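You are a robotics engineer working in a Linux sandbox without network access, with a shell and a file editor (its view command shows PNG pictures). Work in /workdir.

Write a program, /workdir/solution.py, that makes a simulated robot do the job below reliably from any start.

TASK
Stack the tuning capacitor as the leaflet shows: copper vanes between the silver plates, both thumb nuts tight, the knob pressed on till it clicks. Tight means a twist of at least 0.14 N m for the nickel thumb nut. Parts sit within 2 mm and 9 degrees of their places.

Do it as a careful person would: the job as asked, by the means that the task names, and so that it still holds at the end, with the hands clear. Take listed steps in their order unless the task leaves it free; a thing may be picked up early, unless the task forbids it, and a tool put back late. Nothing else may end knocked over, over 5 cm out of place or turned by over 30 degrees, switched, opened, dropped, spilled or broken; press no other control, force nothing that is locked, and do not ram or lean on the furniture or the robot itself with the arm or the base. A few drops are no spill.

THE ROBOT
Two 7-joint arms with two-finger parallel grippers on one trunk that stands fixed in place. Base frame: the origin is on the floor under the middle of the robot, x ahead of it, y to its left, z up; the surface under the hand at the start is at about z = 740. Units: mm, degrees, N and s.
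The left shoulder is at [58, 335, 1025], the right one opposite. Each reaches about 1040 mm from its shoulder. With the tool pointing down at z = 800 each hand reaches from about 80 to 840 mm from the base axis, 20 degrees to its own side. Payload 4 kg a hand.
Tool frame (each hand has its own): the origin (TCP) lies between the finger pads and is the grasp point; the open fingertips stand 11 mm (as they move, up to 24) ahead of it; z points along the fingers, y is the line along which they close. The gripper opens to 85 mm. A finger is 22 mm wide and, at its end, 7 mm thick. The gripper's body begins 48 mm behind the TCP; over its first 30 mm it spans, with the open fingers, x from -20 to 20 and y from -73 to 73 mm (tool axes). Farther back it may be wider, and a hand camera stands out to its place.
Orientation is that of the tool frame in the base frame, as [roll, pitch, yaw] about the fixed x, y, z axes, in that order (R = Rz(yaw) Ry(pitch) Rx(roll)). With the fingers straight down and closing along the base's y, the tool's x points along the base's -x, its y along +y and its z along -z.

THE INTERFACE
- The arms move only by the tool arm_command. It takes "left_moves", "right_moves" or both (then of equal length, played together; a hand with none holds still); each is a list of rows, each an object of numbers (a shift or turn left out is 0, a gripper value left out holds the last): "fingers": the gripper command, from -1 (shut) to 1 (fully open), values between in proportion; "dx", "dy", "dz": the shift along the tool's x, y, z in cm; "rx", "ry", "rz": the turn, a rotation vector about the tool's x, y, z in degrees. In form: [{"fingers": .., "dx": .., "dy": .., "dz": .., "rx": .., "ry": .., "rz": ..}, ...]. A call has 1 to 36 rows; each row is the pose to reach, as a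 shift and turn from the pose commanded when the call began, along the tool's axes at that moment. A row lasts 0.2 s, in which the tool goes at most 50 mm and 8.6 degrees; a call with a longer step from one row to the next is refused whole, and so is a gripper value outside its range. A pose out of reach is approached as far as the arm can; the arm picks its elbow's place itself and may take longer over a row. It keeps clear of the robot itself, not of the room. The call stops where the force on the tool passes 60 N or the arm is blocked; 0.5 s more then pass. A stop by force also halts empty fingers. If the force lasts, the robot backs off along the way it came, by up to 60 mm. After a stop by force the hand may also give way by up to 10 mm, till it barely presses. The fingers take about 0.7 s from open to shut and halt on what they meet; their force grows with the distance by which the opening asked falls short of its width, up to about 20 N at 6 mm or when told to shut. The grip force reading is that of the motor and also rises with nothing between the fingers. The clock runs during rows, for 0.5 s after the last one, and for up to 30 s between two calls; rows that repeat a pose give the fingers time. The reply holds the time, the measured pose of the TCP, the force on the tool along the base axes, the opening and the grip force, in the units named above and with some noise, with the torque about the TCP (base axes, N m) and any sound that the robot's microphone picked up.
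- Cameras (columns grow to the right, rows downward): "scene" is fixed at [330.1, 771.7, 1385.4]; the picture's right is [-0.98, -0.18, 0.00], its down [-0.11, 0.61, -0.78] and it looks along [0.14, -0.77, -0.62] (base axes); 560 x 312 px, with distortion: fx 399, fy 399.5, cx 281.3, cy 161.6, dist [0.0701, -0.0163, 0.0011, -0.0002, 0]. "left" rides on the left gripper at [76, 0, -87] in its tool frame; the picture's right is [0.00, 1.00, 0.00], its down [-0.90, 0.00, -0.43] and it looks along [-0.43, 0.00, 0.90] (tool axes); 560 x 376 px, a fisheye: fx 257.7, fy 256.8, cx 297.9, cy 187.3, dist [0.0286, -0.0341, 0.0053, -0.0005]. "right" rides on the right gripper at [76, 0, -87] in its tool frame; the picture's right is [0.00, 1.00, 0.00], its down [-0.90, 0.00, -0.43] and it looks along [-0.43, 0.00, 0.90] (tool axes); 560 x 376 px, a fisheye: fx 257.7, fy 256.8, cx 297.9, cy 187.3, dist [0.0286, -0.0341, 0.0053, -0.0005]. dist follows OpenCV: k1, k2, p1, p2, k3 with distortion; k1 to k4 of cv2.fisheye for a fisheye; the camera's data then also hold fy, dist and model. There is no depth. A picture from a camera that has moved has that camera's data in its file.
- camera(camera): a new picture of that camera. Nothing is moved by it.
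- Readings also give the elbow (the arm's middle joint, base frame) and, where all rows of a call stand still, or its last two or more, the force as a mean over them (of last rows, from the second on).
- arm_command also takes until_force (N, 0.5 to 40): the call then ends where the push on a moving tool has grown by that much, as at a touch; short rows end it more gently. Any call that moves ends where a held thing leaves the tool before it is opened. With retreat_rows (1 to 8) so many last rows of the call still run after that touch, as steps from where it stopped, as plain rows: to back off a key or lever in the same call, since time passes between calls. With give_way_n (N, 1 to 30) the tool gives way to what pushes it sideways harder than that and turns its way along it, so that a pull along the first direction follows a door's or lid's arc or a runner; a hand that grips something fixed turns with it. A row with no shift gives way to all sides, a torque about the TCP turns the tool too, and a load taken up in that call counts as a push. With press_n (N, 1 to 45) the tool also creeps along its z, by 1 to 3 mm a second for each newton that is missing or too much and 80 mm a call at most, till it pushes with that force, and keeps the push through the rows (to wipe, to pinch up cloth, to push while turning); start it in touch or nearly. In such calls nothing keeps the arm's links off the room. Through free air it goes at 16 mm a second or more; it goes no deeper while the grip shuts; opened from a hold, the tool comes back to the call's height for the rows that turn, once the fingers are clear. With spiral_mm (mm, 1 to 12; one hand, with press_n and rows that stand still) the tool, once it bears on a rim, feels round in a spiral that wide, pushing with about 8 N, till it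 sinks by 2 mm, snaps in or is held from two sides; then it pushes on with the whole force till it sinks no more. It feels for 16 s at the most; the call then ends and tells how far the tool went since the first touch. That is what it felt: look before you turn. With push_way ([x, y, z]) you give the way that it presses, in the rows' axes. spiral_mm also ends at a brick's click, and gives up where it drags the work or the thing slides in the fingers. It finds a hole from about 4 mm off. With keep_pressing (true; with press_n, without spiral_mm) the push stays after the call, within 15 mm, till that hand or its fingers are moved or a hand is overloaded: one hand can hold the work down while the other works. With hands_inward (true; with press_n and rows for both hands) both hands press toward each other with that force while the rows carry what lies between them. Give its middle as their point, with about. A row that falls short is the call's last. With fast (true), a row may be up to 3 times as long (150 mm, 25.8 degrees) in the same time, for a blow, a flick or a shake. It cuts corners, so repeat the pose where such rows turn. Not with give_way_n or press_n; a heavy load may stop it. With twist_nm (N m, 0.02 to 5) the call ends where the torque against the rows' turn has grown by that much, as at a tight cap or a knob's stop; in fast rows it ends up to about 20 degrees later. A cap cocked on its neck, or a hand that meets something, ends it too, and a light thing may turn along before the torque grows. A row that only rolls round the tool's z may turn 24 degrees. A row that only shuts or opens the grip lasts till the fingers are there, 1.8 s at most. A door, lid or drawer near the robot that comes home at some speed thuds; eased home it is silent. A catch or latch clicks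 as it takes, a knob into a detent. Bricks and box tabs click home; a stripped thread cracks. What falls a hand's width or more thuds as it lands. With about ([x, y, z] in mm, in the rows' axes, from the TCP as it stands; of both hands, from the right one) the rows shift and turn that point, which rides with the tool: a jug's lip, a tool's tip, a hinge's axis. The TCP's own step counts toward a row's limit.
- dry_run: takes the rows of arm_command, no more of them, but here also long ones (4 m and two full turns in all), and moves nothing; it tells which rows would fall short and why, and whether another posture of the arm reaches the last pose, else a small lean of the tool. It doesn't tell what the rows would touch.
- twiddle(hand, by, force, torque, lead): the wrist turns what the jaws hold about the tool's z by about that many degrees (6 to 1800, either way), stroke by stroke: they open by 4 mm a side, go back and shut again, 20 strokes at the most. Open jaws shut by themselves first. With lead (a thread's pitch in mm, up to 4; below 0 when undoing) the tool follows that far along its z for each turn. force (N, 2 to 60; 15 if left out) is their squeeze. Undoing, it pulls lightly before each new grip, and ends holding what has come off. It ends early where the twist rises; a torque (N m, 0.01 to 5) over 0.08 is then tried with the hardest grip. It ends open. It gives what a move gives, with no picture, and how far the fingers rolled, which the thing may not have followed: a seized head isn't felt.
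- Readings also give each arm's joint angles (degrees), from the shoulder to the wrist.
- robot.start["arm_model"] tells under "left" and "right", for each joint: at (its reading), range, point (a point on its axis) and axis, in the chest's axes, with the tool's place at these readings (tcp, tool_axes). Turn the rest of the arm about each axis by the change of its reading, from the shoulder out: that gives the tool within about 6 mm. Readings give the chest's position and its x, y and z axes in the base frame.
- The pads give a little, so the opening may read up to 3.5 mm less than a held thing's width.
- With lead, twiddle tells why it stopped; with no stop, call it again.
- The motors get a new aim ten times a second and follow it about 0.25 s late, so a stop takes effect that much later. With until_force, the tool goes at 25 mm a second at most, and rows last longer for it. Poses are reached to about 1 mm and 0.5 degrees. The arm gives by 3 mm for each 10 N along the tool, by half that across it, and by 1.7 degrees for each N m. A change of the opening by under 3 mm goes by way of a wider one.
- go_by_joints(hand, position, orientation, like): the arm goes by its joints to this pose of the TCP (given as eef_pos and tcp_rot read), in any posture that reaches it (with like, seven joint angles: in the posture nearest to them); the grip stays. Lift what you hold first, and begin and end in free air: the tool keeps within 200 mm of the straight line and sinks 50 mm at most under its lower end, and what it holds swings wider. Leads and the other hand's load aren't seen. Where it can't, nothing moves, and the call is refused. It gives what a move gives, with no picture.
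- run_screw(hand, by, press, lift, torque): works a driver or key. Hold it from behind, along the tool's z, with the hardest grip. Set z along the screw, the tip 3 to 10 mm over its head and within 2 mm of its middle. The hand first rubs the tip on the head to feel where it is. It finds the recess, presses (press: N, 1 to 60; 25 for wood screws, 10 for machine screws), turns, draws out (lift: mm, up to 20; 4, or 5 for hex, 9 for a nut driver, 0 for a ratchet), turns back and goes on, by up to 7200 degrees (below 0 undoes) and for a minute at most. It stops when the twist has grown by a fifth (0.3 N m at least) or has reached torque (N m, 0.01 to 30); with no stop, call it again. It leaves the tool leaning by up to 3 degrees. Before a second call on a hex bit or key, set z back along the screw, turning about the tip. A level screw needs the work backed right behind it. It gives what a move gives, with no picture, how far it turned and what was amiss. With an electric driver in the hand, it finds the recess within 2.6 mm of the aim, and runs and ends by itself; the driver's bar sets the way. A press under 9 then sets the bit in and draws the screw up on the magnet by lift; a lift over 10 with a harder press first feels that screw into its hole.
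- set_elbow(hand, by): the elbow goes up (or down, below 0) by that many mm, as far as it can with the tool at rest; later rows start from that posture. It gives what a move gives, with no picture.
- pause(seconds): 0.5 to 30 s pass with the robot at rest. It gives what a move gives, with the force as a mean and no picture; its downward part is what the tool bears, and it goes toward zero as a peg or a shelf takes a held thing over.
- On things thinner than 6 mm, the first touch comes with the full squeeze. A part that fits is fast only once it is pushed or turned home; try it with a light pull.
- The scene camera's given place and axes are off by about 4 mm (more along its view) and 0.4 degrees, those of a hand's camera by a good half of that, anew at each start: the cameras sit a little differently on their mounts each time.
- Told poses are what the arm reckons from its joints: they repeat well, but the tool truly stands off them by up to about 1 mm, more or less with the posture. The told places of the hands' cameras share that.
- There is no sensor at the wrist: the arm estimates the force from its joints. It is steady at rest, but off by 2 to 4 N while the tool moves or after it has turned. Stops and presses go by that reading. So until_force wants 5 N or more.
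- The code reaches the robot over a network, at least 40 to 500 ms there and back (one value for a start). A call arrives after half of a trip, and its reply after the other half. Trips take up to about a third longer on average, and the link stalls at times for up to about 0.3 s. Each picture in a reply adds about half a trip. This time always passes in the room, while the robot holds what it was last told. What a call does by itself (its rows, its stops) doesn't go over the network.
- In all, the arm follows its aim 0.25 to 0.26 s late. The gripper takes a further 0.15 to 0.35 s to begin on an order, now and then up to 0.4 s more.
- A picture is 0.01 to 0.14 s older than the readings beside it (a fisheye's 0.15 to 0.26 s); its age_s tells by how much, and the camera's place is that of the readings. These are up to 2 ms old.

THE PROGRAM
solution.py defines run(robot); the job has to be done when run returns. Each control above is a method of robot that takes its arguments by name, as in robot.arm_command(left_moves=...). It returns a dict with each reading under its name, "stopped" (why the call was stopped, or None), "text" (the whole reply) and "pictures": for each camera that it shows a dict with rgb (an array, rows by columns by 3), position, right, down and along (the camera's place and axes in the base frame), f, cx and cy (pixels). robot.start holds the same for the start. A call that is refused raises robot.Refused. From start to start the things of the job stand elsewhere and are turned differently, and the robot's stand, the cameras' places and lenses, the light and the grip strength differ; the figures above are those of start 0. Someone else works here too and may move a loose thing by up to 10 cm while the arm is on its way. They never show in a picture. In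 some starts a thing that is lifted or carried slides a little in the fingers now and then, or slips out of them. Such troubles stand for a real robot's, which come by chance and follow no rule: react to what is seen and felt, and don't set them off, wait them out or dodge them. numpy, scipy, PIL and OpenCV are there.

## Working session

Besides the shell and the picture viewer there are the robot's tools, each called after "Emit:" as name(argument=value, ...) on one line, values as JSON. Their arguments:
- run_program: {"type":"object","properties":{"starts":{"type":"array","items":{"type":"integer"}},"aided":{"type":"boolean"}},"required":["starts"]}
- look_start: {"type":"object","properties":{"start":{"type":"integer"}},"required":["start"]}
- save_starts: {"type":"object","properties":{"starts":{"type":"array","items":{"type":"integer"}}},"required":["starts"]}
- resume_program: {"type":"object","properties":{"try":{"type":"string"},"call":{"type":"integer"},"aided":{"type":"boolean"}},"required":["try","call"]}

Start 0 reads:
t: 0.0
left_eef_pos: [497.0, 219.4, 1004.2]
left_tcp_rot: [180.0, 0.0, -180.0]
left_ft_force: [0.0, 0.0, 0.0]
left_moment: [0.0, 0.0, 0.0]
left_width: 85.1
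left_finger_force: 0.1
left_joint angles: [-18.4, 30.0, -51.7, 86.4, 24.0, 75.1, 144.3]
left_elbow: [253.1, 403.0, 1391.9]
right_eef_pos: [491.4, -232.7, 1040.2]
right_tcp_rot: [180.0, 0.0, 180.0]
right_ft_force: [0.0, 0.0, 0.0]
right_moment: [0.0, 0.0, 0.0]
right_width: 85.1
right_finger_force: 0.0
right_joint angles: [-22.6, 28.4, -56.2, 83.3, 23.6, 80.8, 145.8]
right_elbow: [238.0, -412.9, 1397.0]
chest position: [-0.0, -0.1, 1024.9]
chest axes: [[1.0, 0.0004, 0.0], [-0.0004, 1.0, 0.0], [0.0, 0.0, 1.0]]
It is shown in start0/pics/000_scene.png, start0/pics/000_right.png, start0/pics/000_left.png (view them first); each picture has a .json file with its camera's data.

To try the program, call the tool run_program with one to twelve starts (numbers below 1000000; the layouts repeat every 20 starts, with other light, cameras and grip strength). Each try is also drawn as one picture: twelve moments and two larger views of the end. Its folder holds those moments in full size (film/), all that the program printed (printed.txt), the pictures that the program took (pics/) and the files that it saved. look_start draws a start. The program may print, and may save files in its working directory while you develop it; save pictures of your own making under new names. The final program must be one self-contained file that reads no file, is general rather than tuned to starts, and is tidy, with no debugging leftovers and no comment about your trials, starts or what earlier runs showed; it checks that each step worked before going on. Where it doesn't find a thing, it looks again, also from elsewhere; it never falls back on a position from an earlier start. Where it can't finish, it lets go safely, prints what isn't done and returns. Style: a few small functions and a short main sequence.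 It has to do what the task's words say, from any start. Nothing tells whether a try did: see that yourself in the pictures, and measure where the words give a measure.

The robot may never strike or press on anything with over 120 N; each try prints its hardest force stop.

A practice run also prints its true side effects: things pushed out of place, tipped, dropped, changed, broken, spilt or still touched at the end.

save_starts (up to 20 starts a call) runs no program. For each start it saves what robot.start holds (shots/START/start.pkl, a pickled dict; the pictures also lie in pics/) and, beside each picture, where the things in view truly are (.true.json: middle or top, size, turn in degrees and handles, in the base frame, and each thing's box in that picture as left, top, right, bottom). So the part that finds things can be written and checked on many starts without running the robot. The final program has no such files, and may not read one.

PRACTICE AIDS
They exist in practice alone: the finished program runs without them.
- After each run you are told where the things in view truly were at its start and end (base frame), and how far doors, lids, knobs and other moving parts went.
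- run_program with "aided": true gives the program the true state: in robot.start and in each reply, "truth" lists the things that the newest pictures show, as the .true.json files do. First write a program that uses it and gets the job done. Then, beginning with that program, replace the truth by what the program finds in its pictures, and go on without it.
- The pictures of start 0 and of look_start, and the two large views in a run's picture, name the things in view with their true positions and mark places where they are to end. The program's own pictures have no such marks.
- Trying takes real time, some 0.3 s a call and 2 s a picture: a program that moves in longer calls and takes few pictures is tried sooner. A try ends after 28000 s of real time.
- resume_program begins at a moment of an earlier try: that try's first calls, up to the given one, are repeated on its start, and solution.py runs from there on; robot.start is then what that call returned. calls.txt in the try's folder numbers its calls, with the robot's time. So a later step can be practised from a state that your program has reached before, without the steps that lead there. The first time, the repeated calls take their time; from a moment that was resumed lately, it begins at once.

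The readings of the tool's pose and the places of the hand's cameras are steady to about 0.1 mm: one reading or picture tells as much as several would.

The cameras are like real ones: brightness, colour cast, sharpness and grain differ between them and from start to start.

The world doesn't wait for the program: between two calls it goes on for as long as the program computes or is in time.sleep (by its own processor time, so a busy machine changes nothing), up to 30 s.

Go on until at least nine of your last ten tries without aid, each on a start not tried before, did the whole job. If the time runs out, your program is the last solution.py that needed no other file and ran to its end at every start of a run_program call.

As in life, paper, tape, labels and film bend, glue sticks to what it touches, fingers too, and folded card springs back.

```bash
cd /workdir; ls -laR . | head -50; cat start0/pics/*.json; nproc; free -g; python3 -c "import cv2, scipy, numpy; print(cv2.__version__, scipy.__version__, numpy.__version__)"
```

```text
.:
total 16
drwxr-xr-x  4 agent agent 4096 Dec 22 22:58 .
drwxr-xr-x 22 root  root  4096 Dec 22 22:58 ..
drwxr-xr-x  2 agent agent 4096 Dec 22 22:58 pics
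drwxr-xr-x  3 agent agent 4096 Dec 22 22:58 start0

./pics:
total 8
drwxr-xr-x 2 agent agent 4096 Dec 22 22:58 .
drwxr-xr-x 4 agent agent 4096 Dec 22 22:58 ..

./start0:
total 12
drwxr-xr-x 3 agent agent 4096 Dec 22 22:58 .
drwxr-xr-x 4 agent agent 4096 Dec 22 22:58 ..
drwxr-xr-x 2 agent agent 4096 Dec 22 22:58 pics

./start0/pics:
total 944
drwxr-xr-x 2 agent agent   4096 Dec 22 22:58 .
drwxr-xr-x 3 agent agent   4096 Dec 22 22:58 ..
-rw-r--r-- 1 agent agent    270 Jan  1  1970 000_left.json
-rw-r--r-- 1 agent agent 322037 Jan  1  1970 000_left.png
-rw-r--r-- 1 agent agent    271 Jan  1  1970 000_right.json
-rw-r--r-- 1 agent agent 304797 Jan  1  1970 000_right.png
-rw-r--r-- 1 agent agent    275 Jan  1  1970 000_scene.json
-rw-r--r-- 1 agent agent 311497 Jan  1  1970 000_scene.png
{"position": [421.5, 219.5, 1092.4], "right": [0.0023, 1.0, 0.0014], "down": [0.9021, -0.0026, 0.4316], "along": [0.4316, 0.0003, -0.9021], "f": 257.7, "cx": 297.9, "cy": 187.3, "fy": 256.8, "dist": [0.0286, -0.0341, 0.0053, -0.0005], "model": "fisheye", "age_s": 0.177}{"position": [415.5, -232.9, 1126.9], "right": [0.0019, 1.0, 0.0029], "down": [0.9027, -0.0029, 0.4302], "along": [0.4302, 0.0018, -0.9027], "f": 257.7, "cx": 297.9, "cy": 187.3, "fy": 256.8, "dist": [0.0286, -0.0341, 0.0053, -0.0005], "model": "fisheye", "age_s": 0.164}{"position": [330.1, 771.7, 1385.4], "right": [-0.9835, -0.1807, 0.0], "down": [-0.1121, 0.6102, -0.7843], "along": [0.1417, -0.7714, -0.6204], "f": 399.0, "cx": 281.3, "cy": 161.6, "fy": 399.5, "dist": [0.0701, -0.0163, 0.0011, -0.0002, 0], "model": "radial", "age_s": 0.07}2
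               total        used        free      shared  buff/cache   available
Mem:               3           0           3           0           0           3
Swap:              0           0           0
4.12.0 1.16.1 2.3.5
```

View /workdir/start0/pics/000_scene.png

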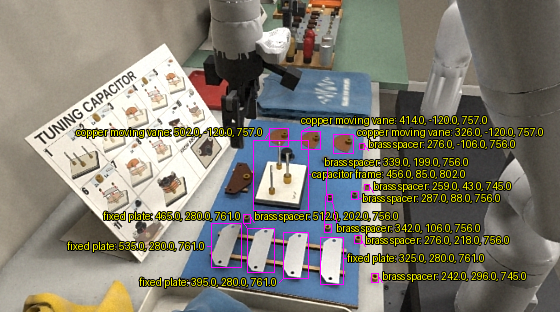

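View /workdir/start0/pics/000_right.png

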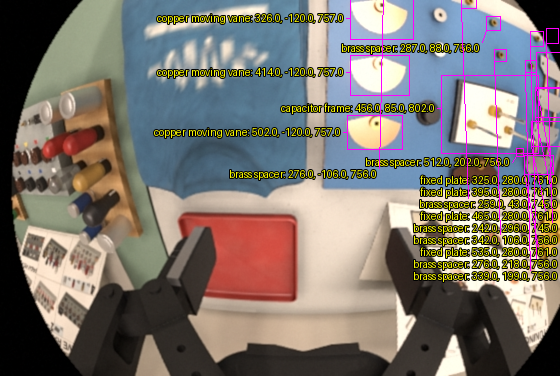

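View /workdir/start0/pics/000_left.png

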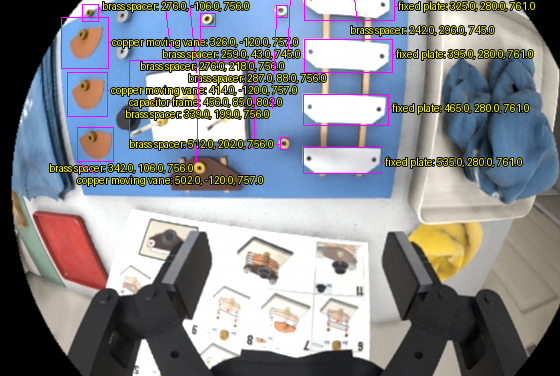

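Emit:
save_starts(starts=[0,1,2,3,4,5,6,7,8,9,10,11,12,13,14,15,16,17,18,19])

```text
shots/0: start.pkl, pics/000_scene.true.json, pics/000_right.true.json, pics/000_left.true.json
shots/1: start.pkl, pics/000_scene.true.json, pics/000_right.true.json, pics/000_left.true.json
shots/2: start.pkl, pics/000_scene.true.json, pics/000_right.true.json, pics/000_left.true.json
shots/3: start.pkl, pics/000_scene.true.json, pics/000_right.true.json, pics/000_left.true.json
shots/4: start.pkl, pics/000_scene.true.json, pics/000_right.true.json, pics/000_left.true.json
shots/5: start.pkl, pics/000_scene.true.json, pics/000_right.true.json, pics/000_left.true.json
shots/6: start.pkl, pics/000_scene.true.json, pics/000_right.true.json, pics/000_left.true.json
shots/7: start.pkl, pics/000_scene.true.json, pics/000_right.true.json, pics/000_left.true.json
shots/8: start.pkl, pics/000_scene.true.json, pics/000_right.true.json, pics/000_left.true.json
shots/9: start.pkl, pics/000_scene.true.json, pics/000_right.true.json, pics/000_left.true.json
shots/10: start.pkl, pics/000_scene.true.json, pics/000_right.true.json, pics/000_left.true.json
shots/11: start.pkl, pics/000_scene.true.json, pics/000_right.true.json, pics/000_left.true.json
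shots/12: start.pkl, pics/000_scene.true.json, pics/000_right.true.json, pics/000_left.true.json
shots/13: start.pkl, pics/000_scene.true.json, pics/000_right.true.json, pics/000_left.true.json
shots/14: start.pkl, pics/000_scene.true.json, pics/000_right.true.json, pics/000_left.true.json
shots/15: start.pkl, pics/000_scene.true.json, pics/000_right.true.json, pics/000_left.true.json
shots/16: start.pkl, pics/000_scene.true.json, pics/000_right.true.json, pics/000_left.true.json
shots/17: start.pkl, pics/000_scene.true.json, pics/000_right.true.json, pics/000_left.true.json
shots/18: start.pkl, pics/000_scene.true.json, pics/000_right.true.json, pics/000_left.true.json
shots/19: start.pkl, pics/000_scene.true.json, pics/000_right.true.json, pics/000_left.true.json
```

```bash
cd /workdir; ls -R shots/0; cat shots/0/pics/000_scene.true.json; echo; python3 -c "
import pickle
d=pickle.load(open('shots/0/start.pkl','rb'))
for k,v in d.items():
    if k=='pictures':
        for c,p in v.items(): print(c,{a:(b if a!='rgb' else b.shape) for a,b in p.items()})
    else: print(k,repr(v))
"
```

```text
shots/0:
pics
start.pkl

shots/0/pics:
000_left.json
000_left.png
000_left.true.json
000_right.json
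000_right.png
000_right.true.json
000_scene.json
000_scene.png
000_scene.true.json
{"time_s": 0.0, "things": [{"name": "capacitor frame", "centre": [456.0, 85.0, 802.0], "size": [144.0, 106.0, 103.0], "yaw": -90.0, "tilt": 0, "foot_top_z": [751.0, 854.0], "box": [253, 140, 308, 210]}, {"name": "fixed plate", "centre": [325.0, 280.0, 761.0], "size": [106.0, 36.0, 2.0], "yaw": -90.0, "tilt": 0, "foot_top_z": [760.0, 761.0], "box": [320, 237, 343, 284]}, {"name": "brass spacer", "centre": [512.0, 202.0, 756.0], "size": [13.0, 13.0, 10.0], "yaw": -178.0, "tilt": 0, "foot_top_z": [751.0, 761.0], "box": [243, 214, 250, 223]}, {"name": "brass spacer", "centre": [287.0, 88.0, 756.0], "size": [13.0, 13.0, 10.0], "yaw": 138.0, "tilt": 0, "foot_top_z": [751.0, 761.0], "box": [351, 191, 358, 199]}, {"name": "copper moving vane", "centre": [326.0, -120.0, 757.0], "size": [84.0, 52.0, 12.0], "yaw": -90.0, "tilt": 0, "foot_top_z": [751.0, 763.0], "box": [333, 134, 353, 153]}, {"name": "fixed plate", "centre": [395.0, 280.0, 761.0], "size": [106.0, 36.0, 2.0], "yaw": -90.0, "tilt": 0, "foot_top_z": [760.0, 761.0], "box": [283, 232, 308, 278]}, {"name": "brass spacer", "centre": [259.0, 43.0, 745.0], "size": [13.0, 13.0, 10.0], "yaw": 17.0, "tilt": 0, "foot_top_z": [740.0, 750.0], "box": [364, 184, 369, 190]}, {"name": "brass spacer", "centre": [276.0, -106.0, 756.0], "size": [13.0, 13.0, 10.0], "yaw": -81.0, "tilt": 0, "foot_top_z": [751.0, 761.0], "box": [359, 143, 364, 149]}, {"name": "copper moving vane", "centre": [414.0, -120.0, 757.0], "size": [84.0, 52.0, 12.0], "yaw": -90.0, "tilt": 0, "foot_top_z": [751.0, 763.0], "box": [301, 131, 320, 149]}, {"name": "fixed plate", "centre": [465.0, 280.0, 761.0], "size": [106.0, 36.0, 2.0], "yaw": -90.0, "tilt": 0, "foot_top_z": [760.0, 761.0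], "box": [247, 228, 274, 272]}, {"name": "brass spacer", "centre": [242.0, 296.0, 745.0], "size": [13.0, 13.0, 10.0], "yaw": -60.0, "tilt": 0, "foot_top_z": [740.0, 750.0], "box": [371, 273, 378, 282]}, {"name": "brass spacer", "centre": [342.0, 106.0, 756.0], "size": [13.0, 13.0, 10.0], "yaw": 83.0, "tilt": 0, "foot_top_z": [751.0, 761.0], "box": [327, 194, 332, 201]}, {"name": "copper moving vane", "centre": [502.0, -120.0, 757.0], "size": [84.0, 52.0, 12.0], "yaw": -90.0, "tilt": 0, "foot_top_z": [751.0, 763.0], "box": [269, 128, 288, 146]}, {"name": "fixed plate", "centre": [535.0, 280.0, 761.0], "size": [106.0, 36.0, 2.0], "yaw": -90.0, "tilt": 0, "foot_top_z": [760.0, 761.0], "box": [211, 223, 241, 267]}, {"name": "brass spacer", "centre": [276.0, 218.0, 756.0], "size": [13.0, 13.0, 10.0], "yaw": 110.0, "tilt": 0, "foot_top_z": [751.0, 761.0], "box": [354, 235, 361, 243]}, {"name": "brass spacer", "centre": [339.0, 199.0, 756.0], "size": [13.0, 13.0, 10.0], "yaw": 153.0, "tilt": 0, "foot_top_z": [751.0, 761.0], "box": [324, 224, 331, 232]}]}
stopped None
text 't: 0.0\nleft_eef_pos: [497.0, 219.4, 1004.2]\nleft_tcp_rot: [180.0, 0.0, -180.0]\nleft_ft_force: [0.0, 0.0, 0.0]\nleft_moment: [0.0, 0.0, 0.0]\nleft_width: 85.1\nleft_finger_force: 0.1\nleft_joint angles: [-18.4, 30.0, -51.7, 86.4, 24.0, 75.1, 144.3]\nleft_elbow: [253.1, 403.0, 1391.9]\nright_eef_pos: [491.4, -232.7, 1040.2]\nright_tcp_rot: [180.0, 0.0, 180.0]\nright_ft_force: [0.0, 0.0, 0.0]\nright_moment: [0.0, 0.0, 0.0]\nright_width: 85.1\nright_finger_force: 0.0\nright_joint angles: [-22.6, 28.4, -56.2, 83.3, 23.6, 80.8, 145.8]\nright_elbow: [238.0, -412.9, 1397.0]\nchest position: [-0.0, -0.1, 1024.9]\nchest axes: [[1.0, 0.0004, 0.0], [-0.0004, 1.0, 0.0], [0.0, 0.0, 1.0]]'
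t 0.0
left_eef_pos [497.0, 219.4, 1004.2]
left_tcp_rot [180.0, 0.0, -180.0]
left_ft_force [0.0, 0.0, 0.0]
left_moment [0.0, 0.0, 0.0]
left_width 85.1
left_finger_force 0.1
left_joint angles [-18.4, 30.0, -51.7, 86.4, 24.0, 75.1, 144.3]
left_elbow [253.1, 403.0, 1391.9]
right_eef_pos [491.4, -232.7, 1040.2]
right_tcp_rot [180.0, 0.0, 180.0]
right_ft_force [0.0, 0.0, 0.0]
right_moment [0.0, 0.0, 0.0]
right_width 85.1
right_finger_force 0.0
right_joint angles [-22.6, 28.4, -56.2, 83.3, 23.6, 80.8, 145.8]
right_elbow [238.0, -412.9, 1397.0]
chest position [-0.0, -0.1, 1024.9]
chest axes [[1.0, 0.0004, 0.0], [-0.0004, 1.0, 0.0], [0.0, 0.0, 1.0]]
scene {'position': array([ 330.1,  771.7, 1385.4]), 'right': array([-0.9835, -0.1807,  0.    ]), 'down': array([-0.1121,  0.6102, -0.7843]), 'along': array([ 0.1417, -0.7714, -0.6204]), 'f': 399.0, 'cx': 281.3, 'cy': 161.6, 'fy': 399.5, 'dist': array([ 0.0701, -0.0163,  0.0011, -0.0002,  0.    ]), 'model': 'radial', 'age_s': 0.07, 'rgb': (312, 560, 3)}
right {'position': array([ 415.5, -232.9, 1126.9]), 'right': array([0.0019, 1.    , 0.0029]), 'down': array([ 0.9027, -0.0029,  0.4302]), 'along': array([ 0.4302,  0.0018, -0.9027]), 'f': 257.7, 'cx': 297.9, 'cy': 187.3, 'fy': 256.8, 'dist': array([ 0.0286, -0.0341,  0.0053, -0.0005]), 'model': 'fisheye', 'age_s': 0.164, 'rgb': (376, 560, 3)}
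left {'position': array([ 421.5,  219.5, 1092.4]), 'right': array([0.0023, 1.    , 0.0014]), 'down': array([ 0.9021, -0.0026,  0.4316]), 'along': array([ 4.316e-01,  3.000e-04, -9.021e-01]), 'f': 257.7, 'cx': 297.9, 'cy': 187.3, 'fy': 256.8, 'dist': array([ 0.0286, -0.0341,  0.0053, -0.0005]), 'model': 'fisheye', 'age_s': 0.177, 'rgb': (376, 560, 3)}
arm_model {'left': {'at': [-18.37, 30.04, -51.69, 86.44, 23.97, 75.11, 144.28], 'range': [[-175.0, 175.0], [-126.0, 126.0], [-175.0, 175.0], [2.0, 145.0], [-175.0, 175.0], [-117.0, 117.0], [-175.0, 175.0]], 'point': [[60.0, 330.0, -128.4], [58.3, 335.1, 0.0], [156.2, 374.3, 182.1], [253.3, 402.4, 366.8], [414.0, 279.6, 315.9], [497.0, 219.6, 288.8], [497.0, 219.4, 121.3]], 'axis': [[0.0, 0.0, -1.0], [-0.3151, 0.949, 0.0], [0.475, 0.1577, 0.8657], [0.4493, 0.8024, -0.3928], [0.7846, -0.5647, -0.256], [0.5841, 0.8116, 0.0], [0.0008, -0.0006, -1.0]], 'slides': [False, False, False, False, False, False, False], 'tcp': [497.1, 219.3, -20.7], 'tool_axes': [[-1.0, 0.0004, -0.0008], [0.0004, 1.0, -0.0006], [0.0008, -0.0006, -1.0]]}, 'right': {'at': [-22.57, 28.43, -56.21, 83.27, 23.58, 80.8, 145.84], 'range': [[-175.0, 175.0], [-126.0, 126.0], [-175.0, 175.0], [2.0, 145.0], [-175.0, 175.0], [-117.0, 117.0], [-175.0, 175.0]], 'point': [[60.0, -330.0, -128.4], [57.9, -335.0, 0.0], [148.0, -379.3, 185.0], [237.5, -412.7, 372.5], [404.8, -292.1, 341.7], [491.2, -233.2, 324.8], [491.0, -232.9, 157.4]], 'axis': [[0.0, 0.0, 1.0], [0.3838, 0.9234, 0.0], [-0.4396, 0.1827, -0.8794], [-0.4615, 0.794, 0.3957], [-0.8168, -0.5544, 0.1599], [-0.5615, 0.8275, 0.0008], [0.0005, -0.0007, 1.0]], 'slides': [False, False, False, False, False, False, False], 'tcp': [491.0, -232.8, 15.3], 'tool_axes': [[-1.0, 0.0, 0.0005], [0.0, 1.0, 0.0007], [-0.0005, 0.0007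, -1.0]]}}
```

```bash
cd /workdir; mkdir -p v; python3 -c "
import pickle,cv2,numpy as np
d=pickle.load(open('shots/0/start.pkl','rb'))
for c in ['scene','left','right']:
    im=d['pictures'][c]['rgb'][:,:,::-1]
    cv2.imwrite(f'v/s0_{c}.png',cv2.resize(im,None,fx=3,fy=3,interpolation=cv2.INTER_CUBIC))
ims=[pickle.load(open(f'shots/{i}/start.pkl','rb'))['pictures']['scene']['rgb'][:,:,::-1] for i in range(20)]
print([i.shape for i in ims])
ims=[cv2.resize(i,(560,312)) for i in ims]
cv2.imwrite('v/scenes_a.png',np.vstack([np.hstack(ims[r*3:r*3+3]) for r in range(3)]))
cv2.imwrite('v/scenes_b.png',np.vstack([np.hstack((ims+ims)[9+r*3:9+r*3+3]) for r in range(4)]))
"
```

```text
[(312, 560, 3), (312, 560, 3), (312, 560, 3), (312, 560, 3), (312, 560, 3), (312, 560, 3), (312, 560, 3), (312, 560, 3), (312, 560, 3), (312, 560, 3), (312, 560, 3), (312, 560, 3), (312, 560, 3), (312, 560, 3), (312, 560, 3), (312, 560, 3), (312, 560, 3), (312, 560, 3), (312, 560, 3), (312, 560, 3)]
```

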